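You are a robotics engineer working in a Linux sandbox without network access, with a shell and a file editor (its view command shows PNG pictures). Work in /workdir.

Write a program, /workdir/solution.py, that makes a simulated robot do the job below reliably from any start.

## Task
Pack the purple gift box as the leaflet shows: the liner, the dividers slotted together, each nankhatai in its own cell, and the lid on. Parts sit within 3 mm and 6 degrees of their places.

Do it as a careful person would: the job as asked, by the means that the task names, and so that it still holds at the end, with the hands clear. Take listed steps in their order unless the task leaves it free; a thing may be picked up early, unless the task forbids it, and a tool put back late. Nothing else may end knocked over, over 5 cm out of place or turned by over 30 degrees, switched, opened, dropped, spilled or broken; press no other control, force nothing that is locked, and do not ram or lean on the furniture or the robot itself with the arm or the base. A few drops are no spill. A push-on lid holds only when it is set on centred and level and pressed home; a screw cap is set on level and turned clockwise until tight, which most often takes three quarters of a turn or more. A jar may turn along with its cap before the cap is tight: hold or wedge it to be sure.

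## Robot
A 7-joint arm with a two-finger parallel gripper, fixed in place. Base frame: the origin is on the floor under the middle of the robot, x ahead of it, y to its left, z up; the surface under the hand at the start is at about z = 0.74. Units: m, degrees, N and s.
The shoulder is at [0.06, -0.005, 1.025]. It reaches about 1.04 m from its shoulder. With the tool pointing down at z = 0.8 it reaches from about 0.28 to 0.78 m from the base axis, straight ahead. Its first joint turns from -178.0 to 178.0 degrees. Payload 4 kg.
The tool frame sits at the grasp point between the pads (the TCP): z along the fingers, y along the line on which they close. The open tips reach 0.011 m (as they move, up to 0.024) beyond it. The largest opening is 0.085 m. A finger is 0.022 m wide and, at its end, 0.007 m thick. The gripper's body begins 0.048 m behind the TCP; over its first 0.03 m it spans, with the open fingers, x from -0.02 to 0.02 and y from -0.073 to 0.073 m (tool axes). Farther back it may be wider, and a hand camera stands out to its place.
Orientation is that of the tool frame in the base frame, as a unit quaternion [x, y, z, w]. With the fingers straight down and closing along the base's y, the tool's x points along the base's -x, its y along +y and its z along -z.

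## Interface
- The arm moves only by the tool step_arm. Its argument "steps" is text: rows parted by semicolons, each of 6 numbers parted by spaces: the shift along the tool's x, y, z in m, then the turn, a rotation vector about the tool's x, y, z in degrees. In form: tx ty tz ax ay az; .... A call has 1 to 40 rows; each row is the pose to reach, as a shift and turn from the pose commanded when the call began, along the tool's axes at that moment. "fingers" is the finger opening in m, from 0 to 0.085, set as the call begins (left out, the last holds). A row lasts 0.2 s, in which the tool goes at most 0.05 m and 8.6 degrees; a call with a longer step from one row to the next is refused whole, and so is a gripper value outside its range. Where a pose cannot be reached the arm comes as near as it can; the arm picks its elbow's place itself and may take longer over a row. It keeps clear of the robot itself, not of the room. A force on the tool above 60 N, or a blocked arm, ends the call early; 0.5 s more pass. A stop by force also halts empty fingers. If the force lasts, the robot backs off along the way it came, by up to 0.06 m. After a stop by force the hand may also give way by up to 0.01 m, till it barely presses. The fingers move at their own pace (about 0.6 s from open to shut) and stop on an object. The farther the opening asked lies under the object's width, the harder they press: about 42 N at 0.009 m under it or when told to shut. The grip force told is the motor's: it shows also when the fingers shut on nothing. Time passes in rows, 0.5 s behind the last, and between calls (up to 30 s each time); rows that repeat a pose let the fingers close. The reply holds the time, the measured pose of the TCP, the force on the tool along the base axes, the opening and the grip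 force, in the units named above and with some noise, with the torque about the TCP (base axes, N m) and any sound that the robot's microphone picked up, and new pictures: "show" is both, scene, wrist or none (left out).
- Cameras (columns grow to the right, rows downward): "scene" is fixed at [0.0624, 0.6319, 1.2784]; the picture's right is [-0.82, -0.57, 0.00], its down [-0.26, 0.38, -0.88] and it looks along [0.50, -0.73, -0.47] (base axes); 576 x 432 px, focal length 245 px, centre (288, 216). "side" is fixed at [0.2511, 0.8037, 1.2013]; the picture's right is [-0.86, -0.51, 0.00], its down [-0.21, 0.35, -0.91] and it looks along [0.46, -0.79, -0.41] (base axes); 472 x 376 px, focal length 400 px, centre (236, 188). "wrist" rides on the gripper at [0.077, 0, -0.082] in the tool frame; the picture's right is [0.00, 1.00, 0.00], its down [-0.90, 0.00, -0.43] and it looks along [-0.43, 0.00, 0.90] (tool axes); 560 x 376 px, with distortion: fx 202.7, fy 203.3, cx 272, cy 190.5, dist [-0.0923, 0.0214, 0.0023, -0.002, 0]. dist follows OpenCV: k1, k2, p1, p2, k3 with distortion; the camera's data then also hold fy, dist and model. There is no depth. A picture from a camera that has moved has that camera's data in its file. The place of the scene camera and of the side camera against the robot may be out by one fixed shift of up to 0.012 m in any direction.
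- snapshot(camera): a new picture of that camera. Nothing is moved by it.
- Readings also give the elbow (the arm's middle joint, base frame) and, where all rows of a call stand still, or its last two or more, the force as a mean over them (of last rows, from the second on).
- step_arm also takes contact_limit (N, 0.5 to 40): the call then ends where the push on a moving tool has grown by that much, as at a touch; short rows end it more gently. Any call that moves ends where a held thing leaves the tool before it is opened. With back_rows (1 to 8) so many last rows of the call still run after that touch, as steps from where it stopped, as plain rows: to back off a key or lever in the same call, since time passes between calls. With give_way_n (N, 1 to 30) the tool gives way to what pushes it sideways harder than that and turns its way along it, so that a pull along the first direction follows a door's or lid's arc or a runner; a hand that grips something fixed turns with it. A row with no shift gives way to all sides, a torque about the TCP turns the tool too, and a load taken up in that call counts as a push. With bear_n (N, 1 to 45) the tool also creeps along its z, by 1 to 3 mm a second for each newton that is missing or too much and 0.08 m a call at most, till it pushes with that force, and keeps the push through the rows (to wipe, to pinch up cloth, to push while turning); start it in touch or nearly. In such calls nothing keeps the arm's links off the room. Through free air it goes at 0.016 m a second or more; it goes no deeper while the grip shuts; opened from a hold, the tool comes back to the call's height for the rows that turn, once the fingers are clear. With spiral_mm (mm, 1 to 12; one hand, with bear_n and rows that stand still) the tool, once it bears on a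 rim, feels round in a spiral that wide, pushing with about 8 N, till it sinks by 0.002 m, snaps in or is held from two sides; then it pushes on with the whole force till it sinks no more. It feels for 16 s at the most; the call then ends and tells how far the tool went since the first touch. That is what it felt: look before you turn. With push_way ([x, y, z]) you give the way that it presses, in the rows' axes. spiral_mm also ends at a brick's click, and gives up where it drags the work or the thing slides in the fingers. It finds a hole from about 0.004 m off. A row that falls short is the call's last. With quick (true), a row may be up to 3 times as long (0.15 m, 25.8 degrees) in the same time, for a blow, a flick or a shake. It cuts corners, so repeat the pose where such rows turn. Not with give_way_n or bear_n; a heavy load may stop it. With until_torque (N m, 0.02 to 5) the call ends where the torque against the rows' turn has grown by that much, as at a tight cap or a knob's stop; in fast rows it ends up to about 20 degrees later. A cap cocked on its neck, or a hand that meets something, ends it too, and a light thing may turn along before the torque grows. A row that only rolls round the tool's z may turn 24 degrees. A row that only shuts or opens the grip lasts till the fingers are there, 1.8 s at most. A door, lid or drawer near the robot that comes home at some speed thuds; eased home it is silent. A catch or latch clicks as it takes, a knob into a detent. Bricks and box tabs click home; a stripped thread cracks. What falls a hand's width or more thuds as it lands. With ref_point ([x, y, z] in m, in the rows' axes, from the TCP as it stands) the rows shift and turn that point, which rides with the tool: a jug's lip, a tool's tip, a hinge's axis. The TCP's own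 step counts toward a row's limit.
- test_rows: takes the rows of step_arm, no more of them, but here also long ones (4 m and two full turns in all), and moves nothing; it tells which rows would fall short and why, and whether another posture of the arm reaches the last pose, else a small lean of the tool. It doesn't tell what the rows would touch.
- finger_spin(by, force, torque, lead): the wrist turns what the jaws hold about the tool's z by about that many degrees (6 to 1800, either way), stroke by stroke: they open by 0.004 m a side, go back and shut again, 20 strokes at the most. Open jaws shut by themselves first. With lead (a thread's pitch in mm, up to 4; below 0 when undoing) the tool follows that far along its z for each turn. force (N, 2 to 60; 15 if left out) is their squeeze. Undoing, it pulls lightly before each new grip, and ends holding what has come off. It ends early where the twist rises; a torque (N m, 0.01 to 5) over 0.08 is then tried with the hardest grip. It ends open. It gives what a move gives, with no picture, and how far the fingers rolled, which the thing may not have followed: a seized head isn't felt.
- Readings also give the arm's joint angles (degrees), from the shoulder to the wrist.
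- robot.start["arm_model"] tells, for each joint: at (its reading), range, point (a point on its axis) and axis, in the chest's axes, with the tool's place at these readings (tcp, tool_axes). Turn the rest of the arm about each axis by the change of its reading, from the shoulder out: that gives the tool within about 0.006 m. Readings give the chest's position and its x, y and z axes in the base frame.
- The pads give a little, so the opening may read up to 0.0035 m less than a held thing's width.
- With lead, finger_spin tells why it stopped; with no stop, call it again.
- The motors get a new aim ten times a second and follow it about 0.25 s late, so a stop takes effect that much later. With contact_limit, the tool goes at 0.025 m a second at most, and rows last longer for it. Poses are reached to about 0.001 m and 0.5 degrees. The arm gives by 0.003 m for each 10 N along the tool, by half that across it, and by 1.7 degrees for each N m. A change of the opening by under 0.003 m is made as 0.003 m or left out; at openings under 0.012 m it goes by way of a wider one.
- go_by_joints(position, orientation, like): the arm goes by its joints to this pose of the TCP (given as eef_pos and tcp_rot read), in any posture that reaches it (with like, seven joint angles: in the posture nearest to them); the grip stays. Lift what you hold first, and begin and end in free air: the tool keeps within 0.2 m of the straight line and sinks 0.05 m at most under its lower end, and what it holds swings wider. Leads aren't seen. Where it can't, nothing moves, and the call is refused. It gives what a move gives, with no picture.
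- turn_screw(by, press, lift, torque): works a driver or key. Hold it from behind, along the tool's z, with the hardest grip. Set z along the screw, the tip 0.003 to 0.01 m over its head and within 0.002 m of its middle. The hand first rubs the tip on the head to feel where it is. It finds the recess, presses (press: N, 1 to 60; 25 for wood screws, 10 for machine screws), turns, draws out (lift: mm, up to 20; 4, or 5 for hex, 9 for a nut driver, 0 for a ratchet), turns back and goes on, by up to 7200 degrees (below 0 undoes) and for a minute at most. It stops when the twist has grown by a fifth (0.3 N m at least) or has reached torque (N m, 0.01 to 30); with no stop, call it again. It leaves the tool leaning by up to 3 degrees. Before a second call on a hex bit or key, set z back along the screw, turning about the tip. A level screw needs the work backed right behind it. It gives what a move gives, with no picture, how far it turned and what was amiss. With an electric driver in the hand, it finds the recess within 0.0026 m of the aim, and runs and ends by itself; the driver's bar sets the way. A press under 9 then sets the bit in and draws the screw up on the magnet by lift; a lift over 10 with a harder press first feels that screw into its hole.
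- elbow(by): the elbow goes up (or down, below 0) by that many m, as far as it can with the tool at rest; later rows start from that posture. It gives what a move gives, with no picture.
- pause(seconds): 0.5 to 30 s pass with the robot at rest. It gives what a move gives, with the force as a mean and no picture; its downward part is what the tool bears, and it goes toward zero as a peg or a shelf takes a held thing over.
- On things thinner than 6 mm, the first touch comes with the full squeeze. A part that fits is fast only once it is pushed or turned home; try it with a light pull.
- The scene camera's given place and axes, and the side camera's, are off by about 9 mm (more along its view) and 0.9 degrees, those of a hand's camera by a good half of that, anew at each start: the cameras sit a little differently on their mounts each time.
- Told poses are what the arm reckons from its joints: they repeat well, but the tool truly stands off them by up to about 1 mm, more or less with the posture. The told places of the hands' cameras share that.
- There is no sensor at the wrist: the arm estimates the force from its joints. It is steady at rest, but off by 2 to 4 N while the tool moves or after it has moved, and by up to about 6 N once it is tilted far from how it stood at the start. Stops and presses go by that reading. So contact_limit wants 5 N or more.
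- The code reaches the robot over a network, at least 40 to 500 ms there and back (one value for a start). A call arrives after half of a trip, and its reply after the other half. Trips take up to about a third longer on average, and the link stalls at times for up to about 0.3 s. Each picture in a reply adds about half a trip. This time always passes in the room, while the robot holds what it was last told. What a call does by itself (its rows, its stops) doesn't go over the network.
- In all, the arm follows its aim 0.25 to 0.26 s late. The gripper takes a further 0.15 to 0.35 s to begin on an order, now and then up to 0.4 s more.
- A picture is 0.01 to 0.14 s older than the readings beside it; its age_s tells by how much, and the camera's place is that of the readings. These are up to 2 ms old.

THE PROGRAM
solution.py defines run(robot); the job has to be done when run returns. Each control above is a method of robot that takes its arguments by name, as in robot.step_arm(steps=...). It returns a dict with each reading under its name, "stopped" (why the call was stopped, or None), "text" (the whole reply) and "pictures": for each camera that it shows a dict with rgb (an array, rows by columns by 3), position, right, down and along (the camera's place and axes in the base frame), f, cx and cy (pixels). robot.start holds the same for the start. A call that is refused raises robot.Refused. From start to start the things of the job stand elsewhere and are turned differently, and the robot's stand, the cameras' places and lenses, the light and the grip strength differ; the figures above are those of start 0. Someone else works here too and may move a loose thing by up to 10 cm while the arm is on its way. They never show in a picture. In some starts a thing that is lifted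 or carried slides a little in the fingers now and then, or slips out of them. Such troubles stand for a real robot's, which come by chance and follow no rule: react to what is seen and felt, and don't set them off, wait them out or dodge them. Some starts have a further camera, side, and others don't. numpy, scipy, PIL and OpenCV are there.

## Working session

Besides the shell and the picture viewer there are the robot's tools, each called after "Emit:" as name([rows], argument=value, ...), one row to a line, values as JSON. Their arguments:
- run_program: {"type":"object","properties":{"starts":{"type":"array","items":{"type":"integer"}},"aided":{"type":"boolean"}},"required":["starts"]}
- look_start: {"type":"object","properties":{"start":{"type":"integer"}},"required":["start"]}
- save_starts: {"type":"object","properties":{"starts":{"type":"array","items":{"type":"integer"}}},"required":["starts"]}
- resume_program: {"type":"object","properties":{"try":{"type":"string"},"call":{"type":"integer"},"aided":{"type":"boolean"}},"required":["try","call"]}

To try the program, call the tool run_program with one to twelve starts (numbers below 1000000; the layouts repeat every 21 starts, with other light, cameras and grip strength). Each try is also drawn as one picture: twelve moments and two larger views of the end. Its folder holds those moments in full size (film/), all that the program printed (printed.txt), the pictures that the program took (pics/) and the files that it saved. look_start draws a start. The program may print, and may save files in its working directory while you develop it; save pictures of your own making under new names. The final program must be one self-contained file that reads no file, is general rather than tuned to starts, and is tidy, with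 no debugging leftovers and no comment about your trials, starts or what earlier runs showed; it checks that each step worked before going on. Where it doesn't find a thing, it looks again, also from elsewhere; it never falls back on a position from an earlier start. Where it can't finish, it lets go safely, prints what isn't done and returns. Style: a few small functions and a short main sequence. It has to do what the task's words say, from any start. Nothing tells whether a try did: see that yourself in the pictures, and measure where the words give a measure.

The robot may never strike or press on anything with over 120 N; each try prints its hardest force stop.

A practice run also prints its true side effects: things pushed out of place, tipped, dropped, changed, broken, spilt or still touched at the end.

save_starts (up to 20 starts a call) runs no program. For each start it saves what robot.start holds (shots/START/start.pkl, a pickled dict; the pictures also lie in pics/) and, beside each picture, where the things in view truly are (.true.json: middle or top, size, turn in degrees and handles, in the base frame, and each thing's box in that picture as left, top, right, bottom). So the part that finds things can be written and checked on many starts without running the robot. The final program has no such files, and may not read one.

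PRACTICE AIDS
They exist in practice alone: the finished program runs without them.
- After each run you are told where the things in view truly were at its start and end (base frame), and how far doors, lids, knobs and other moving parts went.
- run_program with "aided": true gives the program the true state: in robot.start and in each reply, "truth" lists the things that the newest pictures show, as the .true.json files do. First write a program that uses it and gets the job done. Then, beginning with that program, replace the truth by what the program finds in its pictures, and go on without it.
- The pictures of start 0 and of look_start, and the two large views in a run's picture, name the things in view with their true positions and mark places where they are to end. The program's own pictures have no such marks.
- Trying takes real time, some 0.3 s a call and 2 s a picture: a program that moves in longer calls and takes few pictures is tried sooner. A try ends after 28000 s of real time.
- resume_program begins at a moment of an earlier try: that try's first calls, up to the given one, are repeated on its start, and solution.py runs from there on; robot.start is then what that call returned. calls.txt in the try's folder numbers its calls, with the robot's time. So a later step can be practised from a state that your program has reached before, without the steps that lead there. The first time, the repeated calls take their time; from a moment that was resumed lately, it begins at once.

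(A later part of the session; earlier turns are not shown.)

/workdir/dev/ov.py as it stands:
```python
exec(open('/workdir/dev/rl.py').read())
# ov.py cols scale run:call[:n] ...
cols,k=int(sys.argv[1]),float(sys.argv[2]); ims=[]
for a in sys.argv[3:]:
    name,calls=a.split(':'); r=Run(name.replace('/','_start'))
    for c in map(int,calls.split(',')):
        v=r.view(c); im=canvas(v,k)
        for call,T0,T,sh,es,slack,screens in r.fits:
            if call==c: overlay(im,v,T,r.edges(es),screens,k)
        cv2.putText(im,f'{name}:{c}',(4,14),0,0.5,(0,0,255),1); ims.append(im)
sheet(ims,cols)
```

```bash
cd /workdir; cat runs/060_start322/printed.txt | head -20; cut -c1-220 runs/060_start322/notes.txt | head -120
```

```text
[4]    find box 0.98
[4]    find liner 0.79
[4]    find lid 1.19
[4]    find rack 0.88
[10] cal 0.9080459770114943 [-1.134  1.002 -2.146] [ 0.631 -0.065  0.739] 87.48349462353481
[10] leaflet 0.5 [ 0.786 -0.015  0.739] -92.5165053764652 145.8584
[10]    bare 1.83 [ 0.472 -0.392  0.74 ] 84.0
[10] == liner
[11]    track liner 1.00 [-0.13   0.683 -0.   ] 0.02 0.0
[11]    grip 38.2 [((0.418), ([-62.,  -0., -18.,   0.])), ((0.5), ([-98.,  -0., -18.,   0.]))]
[12]    take liner 0.99 [-0.122 -0.087  0.   ] [ 0.482 -0.337  0.739] 85.65415548441057
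[15]    gap 0.0029 20.1
[15]    held 0.60 [ 0.172 -0.311  0.   ] [-0.     0.    -0.035]
[16]    STOP stopped in row 4: the held thing left the tool; the commanded pose is now the measured one |  [2.2, -0.6, 1.4] [-0.356  0.034 -0.065]
[16] The liner needs another go: it slipped out of the fingers.
[16] TROUBLE liner: it slipped out of the fingers
[19]    track liner 1.00 [-0.91   0.453 -0.   ] -0.13 0.0
[19] NOT DONE
[20]    track liner 1.00 [-0.019 -0.147 -0.   ] 0.01 0.0
[20]    grip 38.2 [((0.417), ([-62.,   0., -18.,   0.])), ((0.5), ([-98.,  -0., -18.,   0.]))]
[21]    take liner 0.69 [-0.254  0.181  0.   ] [ 0.481 -0.337  0.739] 85.5195476946158
[24]    gap 0.0029 20.5
[24]    held 1.00 [ 0.286 -0.002  0.   ] [-0.    0.   -0.06]
[26]    STOP stopped in row 8: the held thing left the tool; the commanded pose is now the measured one |  [0.3, 0.2, 2.0] [-42.145 -70.832  41.   ]
[26] The liner needs another go: it slipped out of the fingers.
[26] TROUBLE liner: it slipped out of the fingers
[29]    find liner 0.52
[29]    track liner 1.00 [47.361 88.623 12.423] -12.99 6.3
[30]    track liner 1.00 [ 0.016 -0.371 -0.04 ] -0.01 6.3
[30] NOT DONE
[31]    track liner 1.00 [-0.022 -0.019 -0.003] 0.00 6.3
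[31]    grip 42.8 [((0.502), ([117.,   1., -24.,   0.])), ((0.514), ([105.,  -0., -18.,   0.]))]
[32]    take liner 0.99 [-0.012 -0.546  0.217] [ 0.529 -0.249  0.752] 72.56585382489052
[35]    gap 0.0029 20.1
[35]    held 0.98 [ 0.14  -0.521  0.   ] [-0.    -0.    -0.138]
[37]    held 1.00 [ 0.311  0.071 -1.027] [ 0.    0.   -0.08]
[37]    find box 0.59
[37]    track box 0.13 [24.293 60.034 -0.   ] 66.24 0.0
[37]    shows 0.06 3.1064626606605614
[37] The liner needs another go: the box is not to be seen.
[37] TROUBLE liner: the box is not to be seen
[41]    elbow [-79.6, 65.1, -70.3, 91.3, 39.2, 66.0, 78.6]
[43]    track liner 1.00 [-0.119  1.789  0.186] -0.05 6.0
[43] NOT DONE
[44]    track liner 1.00 [-0.069 -0.123 -0.014] 0.01 6.0
[44]    grip 46.0 [((0.451), ([-87.,  -1., -12.,   0.])), ((0.5), ([-98.,  -0., -18.,   0.]))]
[45]    take liner 0.99 [-0.059  0.126  0.133] [ 0.528 -0.247  0.752] 72.5914852327306
[48]    gap 0.0029 19.2
[48]    held 0.98 [-0.402  0.219  0.   ] [-0.     0.    -0.085]
[50]    held 0.95 [0.081 0.305 0.038] [-0.    0.    0.06]
[50]    find box 0.51
[50]    track box 0.22 [ 5.035 -0.698  0.   ] -0.36 0.0
[50]    shows 0.22 5.754869499971943
[50] The liner needs another go: the box is not to be seen.
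[50] TROUBLE liner: the box is not to be seen
[55]    track liner 0.84 [-0.05   0.477  0.049] 0.08 6.1
[55] NOT DONE
[56]    track liner 0.82 [0.24  0.015 0.007] 0.02 6.1
[56]    grip 43.2 [((0.448), ([-87.,  -1., -12.,   0.])), ((0.5), ([-98.,  -0., -18.,   0.]))]
[57]    take liner 0.99 [-0.778  0.319 -0.127] [ 0.528 -0.247  0.752] 72.88473941404041
[60]    gap 0.0029 20.3
[60]    held 1.00 [ 0.095  0.773 -0.   ] [0.    0.    0.031]
[62]    held 1.00 [-0.219  0.042 -0.679] [0.    0.    0.041]
[62]    find box 0.51
[62]    track box 0.23 [ 4.854 -1.015  0.   ] -0.37 0.0
[62]    shows 0.23 5.5963478285662305
[62] The liner needs another go: the box is not to be seen.
[62] TROUBLE liner: the box is not to be seen
[67]    track liner 1.00 [ 0.051 -0.15  -0.015] -0.04 6.6
[67] NOT DONE
[68]    track liner 1.00 [-0.006  0.005  0.   ] -0.01 6.6
[68]    grip 44.2 [((0.442), ([-88.,   0., -14.,   0.])), ((0.502), ([-100.,   -0.,  -21.,    0.]))]
[69]    take liner 1.00 [-0.034  0.056  0.1  ] [ 0.528 -0.248  0.752] 72.9352285267633
[72]    gap 0.0029 20.5
[72]    held 0.98 [0.275 0.774 0.   ] [-0.    -0.    -0.128]
[74]    held 0.95 [-0.3    0.119 -0.715] [ 0.    -0.     0.054]
[74]    find box 0.51
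[74]    track box 0.23 [4.993 0.138 0.   ] -0.49 0.0
[74]    shows 0.23 5.968920047946175
[74] The liner needs another go: the box is not to be seen.
[74] TROUBLE liner: the box is not to be seen
[76]    STOP stopped in row 6: the force on the tool changed by as much as was asked; the commanded pose now lies on the row's line, as far along as the tool got |  [0.4, -0.4, 5.2] [-0.311 -0.507  3.099]
[77]    STOP stopped in row 2: the force on the tool changed by as much as was asked; the commanded pose now lies on the row's line, as far along as the tool got |  [0.2, -0.2, 5.2] [-0.211 -0.407  3.099]
[80]    track liner 1.00 [-0.481 -0.124 -0.031] -0.25 6.6
[80] NOT DONE
[81]    track liner 1.00 [-0.284  0.053 -0.005] -0.02 6.6
[81]    grip 41.1 [((0.443), ([-86.,   0., -11.,   0.])), ((0.5), ([-98.,  -0., -18.,   0.]))]
[82]    take liner 0.99 [ 0.709 -0.347 -0.418] [ 0.528 -0.247  0.752] 72.77014790073808
[85]    gap 0.0029 20.2
[85]    held 0.68 [-1.002  0.057  0.   ] [-0.     0.    -0.263]
[87]    held 0.94 [-0.016  0.471 -0.079] [ 0.    -0.    -0.028]
[87]    find box 0.51
[87]    track box 0.24 [ 4.672 -0.662 -0.   ] -0.19 0.0
[87]    shows 0.24 5.054513807932911
[87] The liner needs another go: the box is not to be seen.
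[87] TROUBLE liner: the box is not to be seen
[92]    track liner 1.00 [-0.014  0.05   0.005] 0.10 6.6
[92] NOT DONE
[93]    track liner 1.00 [-0.184 -0.046 -0.012] -0.03 6.6
[93]    grip 41.4 [((0.443), ([-86.,   0., -11.,   0.])), ((0.5), ([-98.,  -0., -18.,   0.]))]
[94]    take liner 0.99 [-0.245  0.054  0.38 ] [ 0.527 -0.247  0.752] 72.87945262463133
[97]    gap 0.0029 20.4
[97]    held 0.98 [-0.062  0.586  0.   ] [-0.     0.    -0.082]
[99]    held 1.00 [-0.008  0.161 -0.08 ] [0.    0.    0.037]
[99]    find box 0.51
[99]    track box 0.21 [ 4.43  -0.145  0.   ] 0.09 0.0
[99]    shows 0.21 4.6139250400109155
[99] The liner needs another go: the box is not to be seen.
[99] TROUBLE liner: the box is not to be seen
[104]    track liner 0.98 [-0.659  0.222 -0.   ] -0.06 6.6
[104] NOT DONE
[104] Stopped, as the liner did not work. Not done: liner; long divider; long divider; short divider; short divider; short divider; pistachio nankhatai in row 1, column 1; pistachio nankhatai in row 1, column 4; pistachi
[106] END
```

View /workdir/runs/060_start322/film.png

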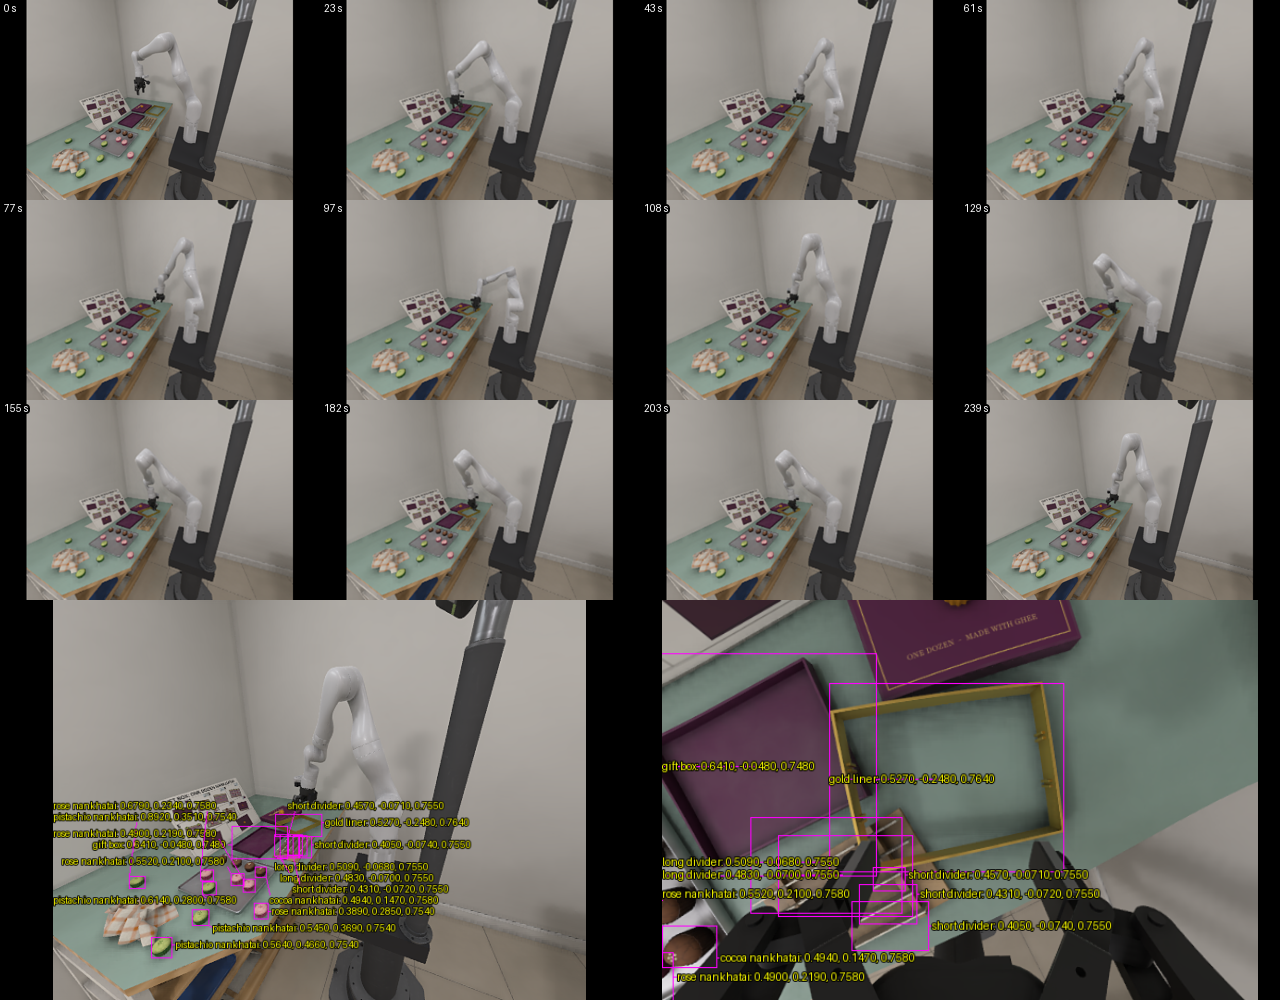

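```bash
cd /workdir; cat src/h_main.py; cat src/g_cakes.py
```

```text
# ---------------------------------------------------------------- the job
LEAFLET_PATTERN = ('pcrp', 'rccr', 'prcp')  # the flavours, in rows from far to near, each from left to right
TRIES = 8


def leaflet_steps():
    dividers = [Divider(LONG, y * PITCH) for y in (-0.5, 0.5)] + [Divider(SHORT, x * PITCH) for x in (0, -1, 1)]
    fillings = [Filling(flavour, row, column) for flavour in FLAVOURS for row, letters in enumerate(LEAFLET_PATTERN)
                for column, letter in enumerate(letters) if letter == flavour[0]]
    return [Liner(), *dividers, *fillings, Lid()]


def persist(bench, step):
    """Does a step, and does it again until it is seen to be done."""
    print('==', step.name)  #D
    for failures in range(TRIES):
        bench.failures = failures
        try:
            step.do(bench)
        except (Trouble, bench.arm.robot.Refused) as trouble:
            print(f'The {step.name} needs another go: {trouble}.')
            print(f'TROUBLE {step.name}: {trouble}')  #D
            bench.free_hand()
        if step.done(bench):
            return
        print('NOT DONE')  #D
    raise Trouble(f'the {step.name} did not work')


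def run(robot):
    bench, steps = Bench(Arm(robot)), leaflet_steps()
    try:
        bench.survey()
        while steps:
            persist(bench, steps[0])
            steps.pop(0)
    except (Trouble, robot.Refused) as trouble:
        print(f'Stopped, as {trouble}. Not done:', '; '.join(step.name for step in steps))
    finally:
        with suppress(Trouble, robot.Refused):
            bench.free_hand()
    print('END')  #D


# ---------------------------------------------------------------- finding the nankhatai
FLAVOURS = ('pistachio', 'rose', 'cocoa')
FLOWER = dict(pistachio=(-1, 0, 0), rose=(0, -1, 0), cocoa=(0, 0, 1))  # how the flower on top stands out
GRAIN = 0.00025  # the pixel size of a straightened picture of it


class Cake:
    def __init__(self, flavour, p):
        self.flavour, self.p = flavour, p


def ring(step, inner, outer):
    """An averaging kernel."""
    ticks = np.arange(-round(outer / step), round(outer / step) + 1) * step
    r = np.hypot(*np.meshgrid(ticks, ticks))
    kernel = ((r >= inner) & (r < outer)).astype(np.float32)
    return kernel / kernel.sum()


def spot_cakes(plan):
    """Round patches of the three colours, as cakes on the table or on the tray."""
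    def mean(mask, inner, outer):
        return cv2.filter2D(plan.masks[mask], -1, ring(plan.step, inner, outer))

    scores = np.array([mean(f, 0, 0.018) - mean(f, 0.025, 0.031) for f in FLAVOURS])
    best, table, cakes = scores.max(0), mean('table', 0.03, 0.042), []
    while best.max() > 0.55:
        i = np.unravel_index(best.argmax(), best.shape)
        flavour, on_tray = FLAVOURS[scores[:, i[0], i[1]].argmax()], table[i] < 0.35
        cakes.append(Cake(flavour, np.r_[plan.points[i][:2], TABLE + FLOOR * on_tray]))
        cakes[-1].score = best[i], table[i]  #D
        best[norm(plan.points - plan.points[i]) < 0.035] = 0
    return cakes


def fine_detail(image):
    return cv2.GaussianBlur(image, (0, 0), 2) - cv2.GaussianBlur(image, (0, 0), 10)


@cache
def flower_models():
    """A dot with five round it, at all its turns."""
    grid = np.dstack(np.meshgrid(*[np.arange(-60, 61) * GRAIN] * 2))
    models = []
    for turn in range(0, 72, 9):
        dots = [(0, 0)] + [at(level((0, 0, 0), turn + 72 * i), (0.0042, 0, 0))[:2] for i in range(5)]
        model = np.min([norm(grid - dot) for dot in dots], 0) < 0.00145
        models.append(fine_detail(cv2.GaussianBlur(model.astype(np.float32), (0, 0), 1.2))[30:-30, 30:-30])
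    return models


def flower(view, flavour, top, reach=0.008):
    """Where the flower on a cake shows, level with top and within reach of it; None if it does not."""
    ticks = np.arange(-round(reach / GRAIN) - 30, round(reach / GRAIN) + 31) * GRAIN
    points = top + np.dstack([*np.meshgrid(ticks, ticks), np.zeros((len(ticks),) * 2)])
    image = fine_detail(view.sample(np.log(np.maximum(view.rgb, 0) + 6) @ np.float32(FLOWER[flavour]), points))
    score = np.max([cv2.matchTemplate(image, model, cv2.TM_CCOEFF_NORMED) for model in flower_models()], 0)
    i = np.unravel_index(score.argmax(), score.shape)
    found = points[i[0] + 30, i[1] + 30]
    flower.score = score[i]  #D
    return found if score[i] > 0.6 and view.framed(found[None])[0] else None


def list_cakes(bench, views, centre, half):
    """Brings the list of loose cakes up to date with what these views show."""
    plan = bench.plan(views, centre, half, TABLE + 0.022, 0.003)
    seen = cv2.erode(plan.seen, np.ones((17, 17)), borderValue=0)

    def in_sight(cake):
        j, i = np.round((cake.p[:2] - plan.points[0, 0, :2]) / plan.step).astype(int)
        return 0 <= min(i, j) and max(i, j) < len(seen) and seen[i, j]

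    def loose(cake):
        return np.any(abs(at(inv(bench.where['box']), cake.p))[:2] > np.array(BOX[:2]) / 2)

    unseen = [cake for cake in bench.cakes if not in_sight(cake)]
    bench.cakes = unseen + [cake for cake in spot_cakes(plan) if in_sight(cake) and loose(cake)]


def triangulate(sightings, guess):
    """The point nearest to the rays (view, point), held loosely to the guessed height."""
    A, b = [0.1 * UP[None]], [0.1 * guess[2:]]
    for view, point in sightings:
        way = point - view.camera[:3, 3]
        across = np.eye(3) - np.outer(way, way) / (way @ way)
        A, b = A + [across], b + [across @ point]
    return np.linalg.lstsq(np.concatenate(A), np.concatenate(b), rcond=None)[0]


# ---------------------------------------------------------------- packing the nankhatai
CAKE_OPEN, CAKE_LOOSE = 0.056, 0.047                       # the openings for taking a cake and for letting it go
CAKE_HOLDS = (0.0408, 0.0406, 0.0404, 0.0402, 0.04)        # ever narrower openings for holding it
CAKE_DOME = (0.038, 0.0345, 0.031, 0.0275, 0.024, 0.0205)  # the same, for pushing it by its dome
CAKE_HOVER = 0.036                                         # the height from which its cell is looked at


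def cake_grip(p, heading, lean):
    return hand(p + 0.016 * UP, heading, lean) @ pose((0.0057 * np.sin(np.radians(lean)), 0, 0.004 - tip_of(CAKE[0])))


def clutter(view, cake):
    """A function that tells how high the cloth or the tray's rim may stand under given points."""
    a, b, _ = chroma(cv2.GaussianBlur(view.rgb, (0, 0), 1))
    colours = view.colours()
    other = ~(colours['table'] | colours['pistachio'] | colours['rose'] | colours['purple'])
    heights = (other * np.where(b - a < -0.15, 0.05, 0.017)).astype(np.float32)

    def under(points):
        low = points * (1, 1, 0) + (TABLE + 0.015) * UP
        known = view.sees(low) & (norm(low[:, :2] - cake.p[:2]) > 0.027)
        return TABLE + view.sample(heights, low[None])[0] * known
    return under


def set_downs(bench, relief, p, lean, spare):
    """Tool poses that let a cake go over p, as low as the fingers allow, with their costs."""
    arm, points = bench.arm, hand_points(CAKE_LOOSE)
    for heading in yaw_of(bench.where['liner']) + np.arange(0, 360, 15):
        T = cake_grip(p, heading, lean)
        if (arm.reaches(T, raised(T, CAKE_HOVER), reach=REACH + 0.008 - spare)
                and bench.off_leaflet(at(T, points)).min() > 0.006 + spare):
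            drop = max(0.0, relief.rise(at(T, points), 2) + 0.002)
            yield 1000 * drop + 0.03 * abs(arm.split(T)[3]) + 0.3 * bench.whim(), heading, drop


def pick_ups(bench, relief, cake, lean, under):
    """Headings for taking a cake, with costs that grow as the room round the hand shrinks."""
    arm, points = bench.arm, hand_points(CAKE_OPEN)
    for turn in range(-120, 121, 8):
        T = cake_grip(cake.p, arm.bearing(cake.p) + turn, lean)
        if arm.reaches(T, raised(T, 0.04)):
            world = at(T, points)
            low, room = world[world[:, 2] < TABLE + 0.055], bench.off_leaflet(world).min()
            tight = [relief.rise(low, margin) > -0.002 for margin in (2, 5, 9)]
            if room > 0.004 and not tight[0]:
                near = np.concatenate([low, cake.p + (low - cake.p) * (1.2, 1.2, 1)])
                soft = np.mean(np.maximum(under(near) - near[:, 2], 0))
                cost = 10 * sum(tight) + 1500 * max(0.0, 0.02 - room) + 3000 * soft + 0.03 * abs(turn)
                yield cost + bench.whim(), arm.bearing(cake.p) + turn


def plan_cake(bench, cake, place, view):
    """The lean, and the headings for taking the cake and for setting it down; None if there is no way."""
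    here, there, under = Relief(bench, cake.p, cake), Relief(bench, place, cake), clutter(view, cake)
    best = (np.inf,)
    for lean in range(0, 73, 4):
        if 0.4 * lean < best[0]:
            up = min(pick_ups(bench, here, cake, lean, under), default=None)
            down = up and min(set_downs(bench, there, place, lean, 0.007), default=None)
            if down:
                best = min(best, (0.4 * lean + up[0] + down[0], lean, up[1], down[1]))
    print('   plan', np.array(best))  #D
    return best[1:] or None


def find_cake(bench, flavour, near):
    """Looks closely at the loose cake of this flavour that is nearest to a point. Gives it with the view."""
    overviews, view, looked_at = bench.overviews(), None, np.full(3, np.inf)
    for _ in range(10):
        cake = min((c for c in bench.cakes if c.flavour == flavour), key=lambda c: norm(c.p - near), default=None)
        if cake is None:
            if not (views := next(overviews, None)):
                break
            list_cakes(bench, views, (0.6, 0.15), 0.7)
        elif norm(cake.p - looked_at) > 0.04:
            looked_at, view = cake.p, bench.look_at(cake.p, 0.11)
            list_cakes(bench, [view], cake.p, 0.2)
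            if not any(c.flavour == flavour and norm(c.p - cake.p) < 0.015 for c in bench.cakes): print('   NOTE gone from', cake.p)  #D
        elif (top := flower(view, flavour, cake.p + CAKE[2] * UP)) is not None:
            print('   cake', looked_at, cake.p, getattr(cake, 'score', 0), flower.score, top)  #D
            cake.p = top - CAKE[2] * UP
            return cake, view
        else:
            print('   NOTE no flower', cake.p, flower.score)  #D
            bench.cakes.remove(cake)
    raise Trouble(f'no {flavour} nankhatai is to be seen')


def close_gently(arm):
    """Closes a little farther each time, until the fingers just press. A firm grip would dent a cake."""
    for opening in CAKE_HOLDS:
        arm.grip(opening)
        force = arm.squeeze()
        print('   close', opening, arm.gap, force)  #D
        if force > 0.95:
            return
        arm.grip(CAKE_OPEN)
    raise Trouble('the fingers missed it')


def take_cake(bench, cake, first, heading, lean):
    """Picks a cake up. Gives where its top is in the tool frame."""
    arm, top = bench.arm, cake.p + CAKE[2] * UP
    second = bench.look(raised(cake_grip(cake.p, heading, lean), 0.04), fingers=CAKE_OPEN)
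    again = flower(second, cake.flavour, top)
    print('   again', flower.score, again is not None and (again - top) * 1e3)  #D
    if again is None:
        raise Trouble('it is no longer where it was')
    top = triangulate([(first, top), (second, again)], top) if norm(again - top) < 0.003 else again
    grasp = cake_grip(top - CAKE[2] * UP, heading, lean)
    arm.move(raised(grasp, 0.02))
    if not arm.lower(grasp, 6):
        raise Trouble('the fingers met something')
    before = top  #D
    close_gently(arm)
    if (top := flower(arm.look(rest=1), cake.flavour, top)) is None:
        raise Trouble('it does not sit in the fingers as it should')
    print('   gap', arm.gap, arm.reply['finger_force'], flower.score, (top - before) @ arm.tool[:3, :3] * 1e3)  #D
    held = at(inv(arm.tool), top) * (1, 0, 1)
    arm.load, bench.refuge = at(inv(arm.tool), top + corners(CAKE) - CAKE[2] * UP), arm.aim
    arm.rise(0.03, pace=0.015)
    return held


def set_cake(bench, cake, place, held, lean):
    """Lets the cake in the hand go over a place."""
    arm = bench.arm
    options = [(cost + 0.1 * abs(wrap(heading - yaw_of(arm.aim))), heading, drop)
               for cost, heading, drop in set_downs(bench, Relief(bench, place, cake), place, lean, 0)]
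    if not options:
        raise Trouble('its place is out of reach')
    _, heading, drop = min(options)
    T = cake_grip(place, heading, lean)
    T[:2, 3] += (place - at(T, held))[:2]
    bench.go(raised(T, drop + 0.016))
    arm.settle(raised(T, drop + 0.012), held[None])
    down = raised(arm.aim, -0.012)
    arm.lower(down, 6)
    print('   set', (at(arm.tool, held) - place) * 1e3, drop * 1e3)  #D
    if arm.tool[2, 3] > down[2, 3] + 0.003:
        raise Trouble('it met something on the way down')
    arm.release(CAKE_LOOSE)
    bench.cakes.remove(cake)
    arm.rise(0.03, pace=0.02)


def centre_cake(bench, flavour, top, place):
    """Closes the fingers round the dome of a cake in its cell, until one of them has pushed it to the middle."""
    arm, relief = bench.arm, Relief(bench, place)
    across = np.degrees(np.arctan2(top[1] - place[1], top[0] - place[0])) + 90
    for lean, aslant, turn in product(range(0, 41, 8), (0, 20, -20), (0, 180)):
        T = corner_pinch(place + 0.023 * UP, across + aslant + turn, lean)
        if has_room(bench, relief, T, CAKE_DOME[0]):
            print('   CENTRE', (top - place) * 1e3, aslant, lean, arm.split(T)[3])  #D
            bench.go(raised(T, 0.016), fingers=CAKE_DOME[0])
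            arm.settle(raised(T, 0.012), at(inv(T), [top]))
            arm.move(raised(arm.aim, -0.012), pace=0.004)
            for opening in CAKE_DOME[1:]:
                top = flower(arm.look(fingers=opening, rest=5), flavour, top)
                print('   pushed', opening, arm.gap, arm.reply['finger_force'], top is not None and (at(inv(arm.tool), top) * 1e3, (top - place) * 1e3))  #D
                if top is None or abs(at(inv(arm.tool), top)[1]) < 0.002 or arm.reply['finger_force'] > 2:
                    break
            return


def make_room(bench, cake):
    """Moves the loose cake nearest to this one out of the way."""
    other = min((c for c in bench.cakes if c is not cake), key=lambda c: norm(c.p - cake.p), default=None)
    if other is None or norm(other.p - cake.p) > 0.2:
        raise Trouble('the hand cannot get at it')
    p = bench.clearing[:3, 3]
    place = bench.bare_spot(bench.plan([bench.look_at(p, 0.26)], p, 0.25, TABLE), (0.1, 0.1), p)[:3, 3]
    other, view = find_cake(bench, other.flavour, other.p)
    if not (plan := plan_cake(bench, other, place, view)):
        raise Trouble('the hand cannot get at it')
    lean, heading, _ = plan
    set_cake(bench, other, place, take_cake(bench, other, view, heading, lean), lean)
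    bench.cakes.append(Cake(other.flavour, place))


class Filling:
    """A cell and the flavour that belongs in it."""

    def __init__(self, flavour, row, column):
        self.name = f'{flavour} nankhatai in row {row + 1}, column {column + 1}'
        self.flavour, self.cell = flavour, np.array(((column - 1.5) * PITCH, (1 - row) * PITCH, 0))

    def place(self, bench):
        return at(bench.where['liner'], self.cell)

    def choose(self, bench):
        """A cake that the hand can get at, if need be after moving others, with its view and the plan for it."""
        near = bench.arm.shoulder
        for _ in range(4):
            cake, view = find_cake(bench, self.flavour, near)
            if plan := plan_cake(bench, cake, self.place(bench), view):
                return cake, view, plan
            make_room(bench, cake)
            near = cake.p
        raise Trouble('the hand cannot get at it')

    def do(self, bench):
        cake, view, (lean, heading, final) = self.choose(bench)
        held = take_cake(bench, cake, view, heading, lean)
        for back in (0, 0.13):
            hover = raised(cake_grip(self.place(bench), final, lean), CAKE_HOVER) @ pose((0, 0, -back))
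            view = bench.look(bench.arm.in_reach(hover))
            top = flower(view, self.flavour, at(view.tool, held))
            print('   in hand', flower.score, top is not None and (at(inv(view.tool), top) - held) * 1e3, bench.arm.gap, bench.arm.reply['finger_force'])  #D
            if top is None:
                if bench.arm.reply['finger_force'] < 0.35:
                    bench.arm.unload()
                raise Trouble('it does not sit in the fingers as it should')
            screens = [(level(top - CAKE[2] * UP, 0), solid_blocks(CAKE), 0.002)]
            if bench.unmoved('liner', view, screens) or bench.track('liner', view, screens):
                return set_cake(bench, cake, self.place(bench), held, lean)
        raise Trouble('the box is not to be seen')

    def inspect(self, bench):
        """Whether the cell has its cake, and where the flower on that is; None if it does not show."""
        view = bench.locate('liner')
        place = self.place(bench)
        if (top := flower(view, self.flavour, place + CAKE[2] * UP)) is None:  # a finger may hide it
            view = bench.look_at(place, 0.11)
            top = flower(view, self.flavour, place + CAKE[2] * UP)
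        print('   landed', flower.score, top is not None and (at(inv(bench.where['liner']), top) - self.cell) * 1e3)  #D
        colour = Plan([view], place, 0.014, place[2] + 0.022, 0.002).masks[self.flavour].mean()
        return top is not None or colour > 0.4, top

    def done(self, bench):
        filled, top = self.inspect(bench)
        for _ in range(2):
            if top is not None and norm((top - self.place(bench))[:2]) > 0.0023:
                with suppress(Trouble):
                    centre_cake(bench, self.flavour, top, self.place(bench))
                bench.free_hand()
                filled, top = self.inspect(bench)
        if filled:
            bench.filled.append(self.cell)
            if top is None or norm((top - self.place(bench))[:2]) > 0.003:
                print(f'Not done: the {self.name} does not sit in the middle of its cell.')
        return filled
```

```bash
cd /workdir; cat src/f_strays.py; dev/an.py 060 | head -70
```

```text
# ---------------------------------------------------------------- finding a divider that has fallen
def whiteness(bench, view):
    """How much whiter than the table the picture is, with the tops of the known dividers wiped out."""
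    a, b, light, _ = view.tones(0.5)
    image = np.maximum(light - 3 * np.hypot(a - 0.02, b + 0.07) + 0.5, 0)
    known = np.zeros(image.shape, np.uint8)
    for T, size in bench.dividers():
        top = at(T, np.outer(np.linspace(-0.52, 0.52, 20), (size[0], 0, 0)) + size[2] * UP)
        cv2.polylines(known, [np.int32(view.project(top[view.framed(top, -40)]).round())], False, 1, 5)
    return np.where(known, cv2.morphologyEx(image, cv2.MORPH_OPEN, np.ones((9, 9))), image)


def readings(bench, views, images, points):
    """What each view's image shows at these points; not a number where the liner hides them."""
    for view, image in zip(views, images):
        hidden = shadowed(view.camera[:3, 3], points, bench.where['liner'], BLOCKS['liner'], 0)
        yield np.where(hidden, np.nan, view.sample(image, points))


def strip_scores(bench, views, images, poses, length, width):
    """How well a white strip, lying in the x-y plane of each of these poses, stands out in the views."""
    x = np.r_[-0.002 - length / 2, np.linspace(0.002 - length / 2, length / 2 - 0.002, 14), length / 2 + 0.002]
    y = np.array([-1, -1, 0, 1, 1]) * (width / 2 + np.array([0.0015, -0.001, 0, -0.001, 0.0015]))
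    grid = np.array([(u, v, 0, 1) for u in x for v in y]).T
    total, count = 0, 2
    for w in readings(bench, views, images, (poses @ grid).transpose(0, 2, 1)[..., :3]):
        w = w.reshape(-1, len(x), len(y))
        sides = w[:, 1:-1, 1:4].min(2) - w[:, 1:-1, [0, 4]].max(2)
        ends = w[:, [1, -2], 2] - w[:, [0, -1], 2]
        contrast = np.tanh(np.c_[sides, ends, ends] / 0.45)
        total, count = total + np.nansum(contrast, 1), count + np.isfinite(contrast).sum(1)
    return total / np.maximum(count, 36)


def white_lines(bench, views, images, centre, length, rng):
    """Poses whose x axes run through pairs of points that are white and narrow in all the views."""
    points = np.r_[centre[:2], bench.table] + rng.uniform((-0.17, -0.17, 0), (0.17, 0.17, 0.045), (600, 800, 3))
    narrow = [image - cv2.morphologyEx(np.nan_to_num(image), cv2.MORPH_OPEN, np.ones((35, 35))) for image in images]
    narrow = np.array(list(readings(bench, views, narrow, points)))
    points = points[(np.sum(narrow > 0.25, 0) >= 2) & ~np.any(narrow < 0.1, 0) & (bench.off_leaflet(points) > 0.003)]
    a, b = rng.choice(np.r_[points, [centre, centre + (0.1, 0, 0)]], (2, 20000))
    a, b = (p[(norm(a - b) > 0.06) & (norm(a - b) < length)] for p in (a, b))
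    way = (b - a) / norm(b - a)[:, None]
    yaw, climb = np.degrees(np.arctan2(way[:, 1], way[:, 0])), np.degrees(way[:, 2])
    return level((a + b) / 2, yaw) @ pose(turn=np.outer(climb, (0, -1, 0)))


def find_strip(bench, views, centre, size):
    """The score, pose and width of the white strip that shows best: a divider's face, or its top if it stands."""
    rng, results = np.random.default_rng(0), []
    images = [np.where(view.hand_mask(), np.nan, whiteness(bench, view)).astype(np.float32) for view in views]
    lines = white_lines(bench, views, images, centre, size[0], rng)
    for width, lowest, roll, spin in ((size[1], size[2] - 0.0015, 0, 0), (size[2], 0, 0, 15), (size[2], 0, 90, 15)):
        poses = lines @ pose(turn=(roll, 0, 0))
        for spread in np.geomspace(1.5, 0.08, 30):
            scores = (strip_scores(bench, views, images, poses, size[0], width)
                      - (poses[:, 2, 3] < bench.table + lowest) - 0.15 * np.minimum(abs(poses[:, 2, 1]), 0.25))
            best = poses[np.argsort(-scores)[:40]]
            change = rng.normal(size=(15, 40, 6)) * spread * (12, 1.5, 3, spin, 1.5, 1)
            poses = np.concatenate([best, *(best @ nudge(change * (rng.random(change.shape) < 0.5)))])
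        strip = max(best[0] @ pose(turn=[(0, 0, 0), (180, 0, 0)]), key=lambda T: T[2, 2])
        if tilt_of(strip) > 60:  # on its edge
            up = np.sign(strip[2, 1])
            strip, width = strip @ pose((0, up * width / 2, 0), (-90 * up, 0, 0)), size[1]
        results.append((scores.max(), strip, width))
    print('   strips', [('%.2f' % s, T[:3, 3], '%.0f %.0f' % (yaw_of(T), tilt_of(T))) for s, T, w in results[:1] + [max(results[1:], key=lambda r: r[0])]])  #D
    return max(results, key=lambda result: result[0])


def notch_depth(views, strip, size, y):
    """How dark a divider's notches show along this line of the strip."""
    notches = np.array((-1, 0, 1) if size == LONG else (-0.5, 0.5)) * PITCH
    points = at(strip, [[(x + dx, y, 0) for dx in np.arange(-0.006, 0.0061, 0.0005)] for x in notches])
    rows = np.concatenate([view.sample(np.log(view.raw[..., 2] + 6), points)[view.sees(points).all(1)]
                           for view in views])
    depth = np.median(np.minimum(rows[:, :4].mean(1), rows[:, -4:].mean(1)) - rows[:, 6:-6].min(1))
    print('   notch', y, '%.2f' % depth)  #D
    return depth


class Stray:
    """A divider that is out of its place. Its pose is that of the strip that shows: its upper edge if it stands,
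    else its face, with y toward its top."""

    def __init__(self, views, strip, width, size):
        self.pose, self.width, self.size, self.lies = strip, width, size, width > size[1]
        if self.lies:
            left = notch_depth(views, strip, size, 0.006) > notch_depth(views, strip, size, -0.006)
            self.pose = strip @ level((0, 0, 0), 0 if left == (size == LONG) else 180)
        self.upright = not self.lies and (notch_depth(views, strip, size, 0) > 0.2) == (size == LONG)
        self.p, self.heading = strip[:3, 3], yaw_of(strip)


def find_stray(bench, size):
    centres = [T[:3, 3] for T in (bench.arm.left_at, bench.clearing, bench.where['rack'], bench.where['box'])]
    for _ in range(7):
        if not centres:
            break
        centre = np.r_[centres.pop(0)[:2], TABLE]
        views = [bench.look_at(at(level(centre, bench.arm.bearing(centre) + way), (0.07, 0, 0)), 0.11)
                 for way in (0, 90, 180, 270)]
        score, strip, width = find_strip(bench, views, centre, size)
        if score > 0.33 and norm(strip[:2, 3] - centre[:2]) > 0.07:
            centres.insert(0, strip[:3, 3])
        elif score > 0.45:
            return Stray(views, strip, width, size)
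    raise Trouble('it is not to be seen')


# ---------------------------------------------------------------- standing a fallen divider up
EDGES_HOLD = 0.0155  # the opening that holds a lying divider gently by its long edges


def corner_pinch(p, heading, lean):
    """The leaning tool with the lowest corners of its finger tips on either side of p."""
    return pinch(p, heading, lean, 0.01) @ pose((0.011, 0, 0))


def has_room(bench, relief, T, opening):
    points = at(T, hand_points(opening))
    return (relief.rise(points, 1) < 0 and bench.off_leaflet(points).min() > 0.008
            and bench.arm.reaches(T, raised(T, 0.04)))


def stray_grip(bench, relief, stray, misses):
    """A pinch between a stray's notches for which there is room, at its middle unless that has been missed.
    Gives the tool's pose on the stray, the opening, and whether it is at the middle."""
    places = [0] + [side * x for x in np.arange(PITCH / 4, stray.size[0] / 2 - 0.007, PITCH / 2) for side in (1, -1)]
    plays = ((0.008, 0), (0.005, 0), (0.005, 0.003), (0.005, -0.003), (0.0025, 0))
    depths = (0,) if stray.lies else (0.009, 0.006)
    for x, (play, y), depth, lean, way in product(places[misses:], plays, depths, (42, 35, 28), (1, -1)):
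        grip, opening = corner_pinch((x - 0.004 * way, y, -depth), 90 - 90 * way, lean), stray.width + 2 * play
        if all(has_room(bench, relief, stray.pose @ grip, gap) for gap in (opening, stray.width)):
            print('   stray grip', x, play, y, depth, lean, way)  #D
            return grip, opening, x == 0
    return None


def over_clearing(bench, grip):
    """The tool pose that puts a divider, gripped like this, on the clearing."""
    T = min((bench.clearing @ level((0, 0, 0), turn) @ grip for turn in (0, 180)),
            key=lambda T: 1e4 * norm((bench.in_front(T) - T)[:3, 3]) + abs(bench.arm.split(T)[3]))
    return bench.in_front(T)


def topple_in_hand(bench, grip):
    """Turns the hand on its side and opens it a little, so that a divider held by its edges falls flat on a pad."""
    arm, T = bench.arm, pose(turn=(108, 0, 0)) @ grip
    T = level((0.68, 0, 0.96), -np.degrees(np.arctan2(T[1, 2], T[0, 2]))) @ T
    bearing = arm.bearing(bench.clearing[:3, 3])
    T = min((level((*arm.shoulder[:2], 0), bearing + turn) @ T for turn in (0, -20, 20, -40, 40, -60, 60)),
            key=lambda T: norm((bench.in_front(T) - T)[:3, 3]))
    upright = hand(arm.polar(0.5, arm.bearing(T[:3, 3]), 0.96), arm.bearing(T[:3, 3]) + arm.split(T)[3])
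    bench.go(upright)
    if arm.gap > LONG[2] - 0.001:
        arm.lift_elbow()
        arm.move(T, rest=3)
        arm.grip(0.024)
        arm.grip(0.0)
        print('   toppled', arm.gap, arm.reply['joint angles'])  #D
        if not arm.holding:
            arm.unload()
        arm.move(upright)


def fetch(bench, stray, grip, opening, at_middle):
    """Takes a stray to the clearing; one that lay and is held by its middle is stood up. Tells whether it caught it."""
    arm, size = bench.arm, stray.size
    view = bench.look(raised(stray.pose @ grip, 0.03), fingers=opening)
    spine = Edge(np.outer(np.linspace(-0.45, 0.45, 50), (size[0], 0, 0)), (1, 0, 0), (0, 1, 0), WHITE, stray.width)
    T = raised(fit(view, stray.pose, [spine], np.array([1e-3, 3, 1e-3, 1e-3, 1e-3, 1]))[0] @ grip, -0.004 * stray.lies)
    arm.move(raised(T, 0.016))
    arm.lower(T, 10)
    arm.grip(EDGES_HOLD * stray.lies)
    print('   edge gap', arm.gap, arm.reply['finger_force'], arm.reply['wrist_force'], (inv(stray.pose) @ T @ inv(grip))[:3, 3] * 1e3)  #D
    if caught := abs(arm.gap - stray.width) < (0.0012 if stray.lies else 0.0005):
        arm.load = at(inv(grip), corners(size) - (size[2] + size[1] - stray.width) * UP)
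        bench.refuge = over_clearing(bench, raised(grip, size[2] + size[1] - stray.width))
        arm.rise(0.03, pace=0.01)
        if stray.lies and at_middle:
            topple_in_hand(bench, grip)
    bench.free_hand()
    return caught


def drag(bench, relief, p, heading, shift, push, depth=0.0025):
    """Feels for a surface near p with the shut fingers, and draws them along, aiming `push` below it.
    Tells whether there was room for that."""
    arm = bench.arm
    for lean, turn in product((0, 12, 24, 36), (0, 180)):
        T = corner_pinch(p, heading + turn, lean)
        if has_room(bench, relief, raised(T, 0.002), 0.0) and arm.reaches(pose(shift) @ T):
            bench.go(raised(T, 0.02), fingers=0.0)
            arm.attempt(raised(T, -depth), contact_limit=10)
            print('   drag', p * 1e3, shift * 1e3, lean, arm.reply['wrist_force'], (arm.tool - T)[2, 3] * 1e3)  #D
            T[2, 3] = arm.tool[2, 3] - push
            arm.attempt(T, pose(shift) @ T, contact_limit=15)
            arm.rise(0.03, pace=0.015)
            return True
    return False


def make_way(bench, relief, stray):
    """Draws the box or the rack a little away from a stray beside it, or else the stray away from what is next to it.
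    Gives the rack's shift."""
    across = level(stray.p, stray.heading)[:3, 1]
    for name, size, floor in (('box', BOX, FLOOR), ('rack', RACK, RACK[2])):
        T = bench.where[name]
        gap = np.max(abs(at(inv(T), stray.p))[:2] - np.array(size[:2]) / 2)
        shift = (0.026 - gap) * across * np.sign(across @ (T[:3, 3] - stray.p))
        spots = [at(T, (*spot, floor)) for spot in sorted(product(np.arange(-0.04, 0.041, 0.004), repeat=2), key=norm)]
        if 0 < gap < 0.02 and any(drag(bench, relief, p, yaw_of(T), shift, 0.0015) for p in spots):
            return shift * (name == 'rack')
    way = min((across, -across),
              key=lambda way: sum(relief.rise(stray.p[None] + d * way, 5) for d in (0.008, 0.016, 0.024)))
    depth = 0.003 + 0.009 * abs(stray.pose[2, 1])
    if any(drag(bench, relief, stray.p + d * way, stray.heading, 0.012 * way, 0.0005, depth) for d in (0.006, 0.008)):
        return np.zeros(3)
    raise Trouble('the fingers cannot get at it')


def stand_up(bench, size):
    """Finds a divider that has fallen and sees to it that it stands free on the table. Gives its pose."""
    misses = 0
    for _ in range(10):
        stray = find_stray(bench, size)
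        relief, foot = Relief(bench, stray.p), level((*stray.p[:2], bench.table), stray.heading)
        free = (not stray.lies and abs(stray.p[2] - bench.table - size[2]) < 0.003
                and abs(stray.pose[2, 0]) < 0.02 and relief.rise(foot[None, :3, 3], 30) < 0.003)
        bench.arm.left_at = stray.pose
        if free and stray.upright:
            return foot
        if not free and (grip := stray_grip(bench, relief, stray, misses)):
            misses, shift = 0 if fetch(bench, stray, *grip) else misses + 1, np.zeros(3)
        else:
            shift = make_way(bench, relief, stray)
        bench.locate('liner')
        seen = look_at_rack(bench)
        bench.racked = [min(seen, key=lambda new: norm((new[0] - T)[:3, 3] - shift), default=(T, size))
                        for T, size in bench.racked]
    raise Trouble('it will not stand')bash: dev/an.py: Permission denied
```

```bash
cd /workdir; python3 dev/an.py 060 | head -60; python3 dev/ov.py 2 1 060/322:26,29,37,50
```

```text
##### 060_start312
[27] == long divider
[38] STOP stopped in row 11: the force on the tool changed by as much as was asked [-0.7, -2.3, -0.2] [ 0.218 -0.051 10.969]
[39] STOP stopped in row 5: the force on the tool changed by as much as was asked [3.5, 1.0, -0.2] [0.418 0.449 8.569]
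[41] STOP stopped in row 5: the force on the tool changed by as much as was asked [1.0, -1.1, -0.7] [0.879 0.187 7.469]
##### 060_start314
[32] == long divider
[48] placed 1.00 [0.866 1.468 2.071]
##### 060_start315
[26] == long divider
[42] STOP stopped in row 11: the force on the tool changed by as much as was asked [1.0, -0.1, 2.5] [ 0.889 0.244 11.2 ]
[43] STOP stopped in row 4: the force on the tool changed by as much as was asked [1.4, -0.7, 2.5] [ 0.289 0.244 10.9 ]
[45] STOP stopped in row 6: the force on the tool changed by as much as was asked [1.3, 0.1, -0.7] [0.588 0.14 6.2 ]
[166] == pistachio nankhatai in row 3, column 4
[167] plan [inf]
[357] == lid
[371] true? 1.00 [-0.382 -1.246 0.716] [0.097 0.026 0.078]
##### 060_start316
[27] == long divider
[39] STOP stopped in row 13: the force on the tool changed by as much as was asked [1.3, -2.8, 2.5] [0.547 0.275 1.928]
[43] == long divider
[50] held 1.00 [-0. -0.159 -2.223] [0. 0. 0.401]
[322] == lid
[338] true? 1.00 [ 0.387 -1.157 0.486] [ 0.003 -0.06 0.189]
##### 060_start318
[128] == pistachio nankhatai in row 1, column 4
[147] landed 0.671082 [-0.255 -0.245 28. ]
##### 060_start319
[10] == liner
[17] held 0.92 [-1.007 0.327 -8.207] [ 0. -0. -0.012]
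[176] == rose nankhatai in row 1, column 3
[178] again 0.37621936 False
[178] TROUBLE rose nankhatai in row 1, column 3: it is no longer where it was
[182] landed 0.3205592 False
[182] NOT DONE
[183] NOTE gone from [0.414 0.195 0.74 ]
##### 060_start320
##### 060_start321
[219] == rose nankhatai in row 2, column 4
[221] again 0.35772377 False
[221] TROUBLE rose nankhatai in row 2, column 4: it is no longer where it was
[225] landed 0.43839848 False
[225] NOT DONE
[226] NOTE gone from [0.602 0.211 0.744]
[337] == lid
[342] held 0.59 [-0.695 0.243 0. ] [-0. 0. 0.129]
[352] true? 1.00 [-0.106 -1.329 0.729] [0.051 0.116 0.136]
##### 060_start322
[10] == liner
[16] STOP stopped in row 4: the held thing left the tool [2.2, -0.6, 1.4] [-0.356 0.034 -0.065]
[16] TROUBLE liner: it slipped out of the fingers
[19] NOT DONE
[26] STOP stopped in row 8: the held thing left the tool [0.3, 0.2, 2.0] [-42.145 -70.832 41. ]
[26] TROUBLE liner: it slipped out of the fingers
[29] track liner 1.00 [47.361 88.623 12.423] -12.99 6.3
[30] track liner 1.00 [ 0.016 -0.371 -0.04 ] -0.01 6.3
[30] NOT DONE
[31] track liner 1.00 [-0.022 -0.019 -0.003] 0.00 6.3
[37] track box 0.13 [24.293 60.034 -0. ] 66.24 0.0
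[37] TROUBLE liner: the box is not to be seen
```

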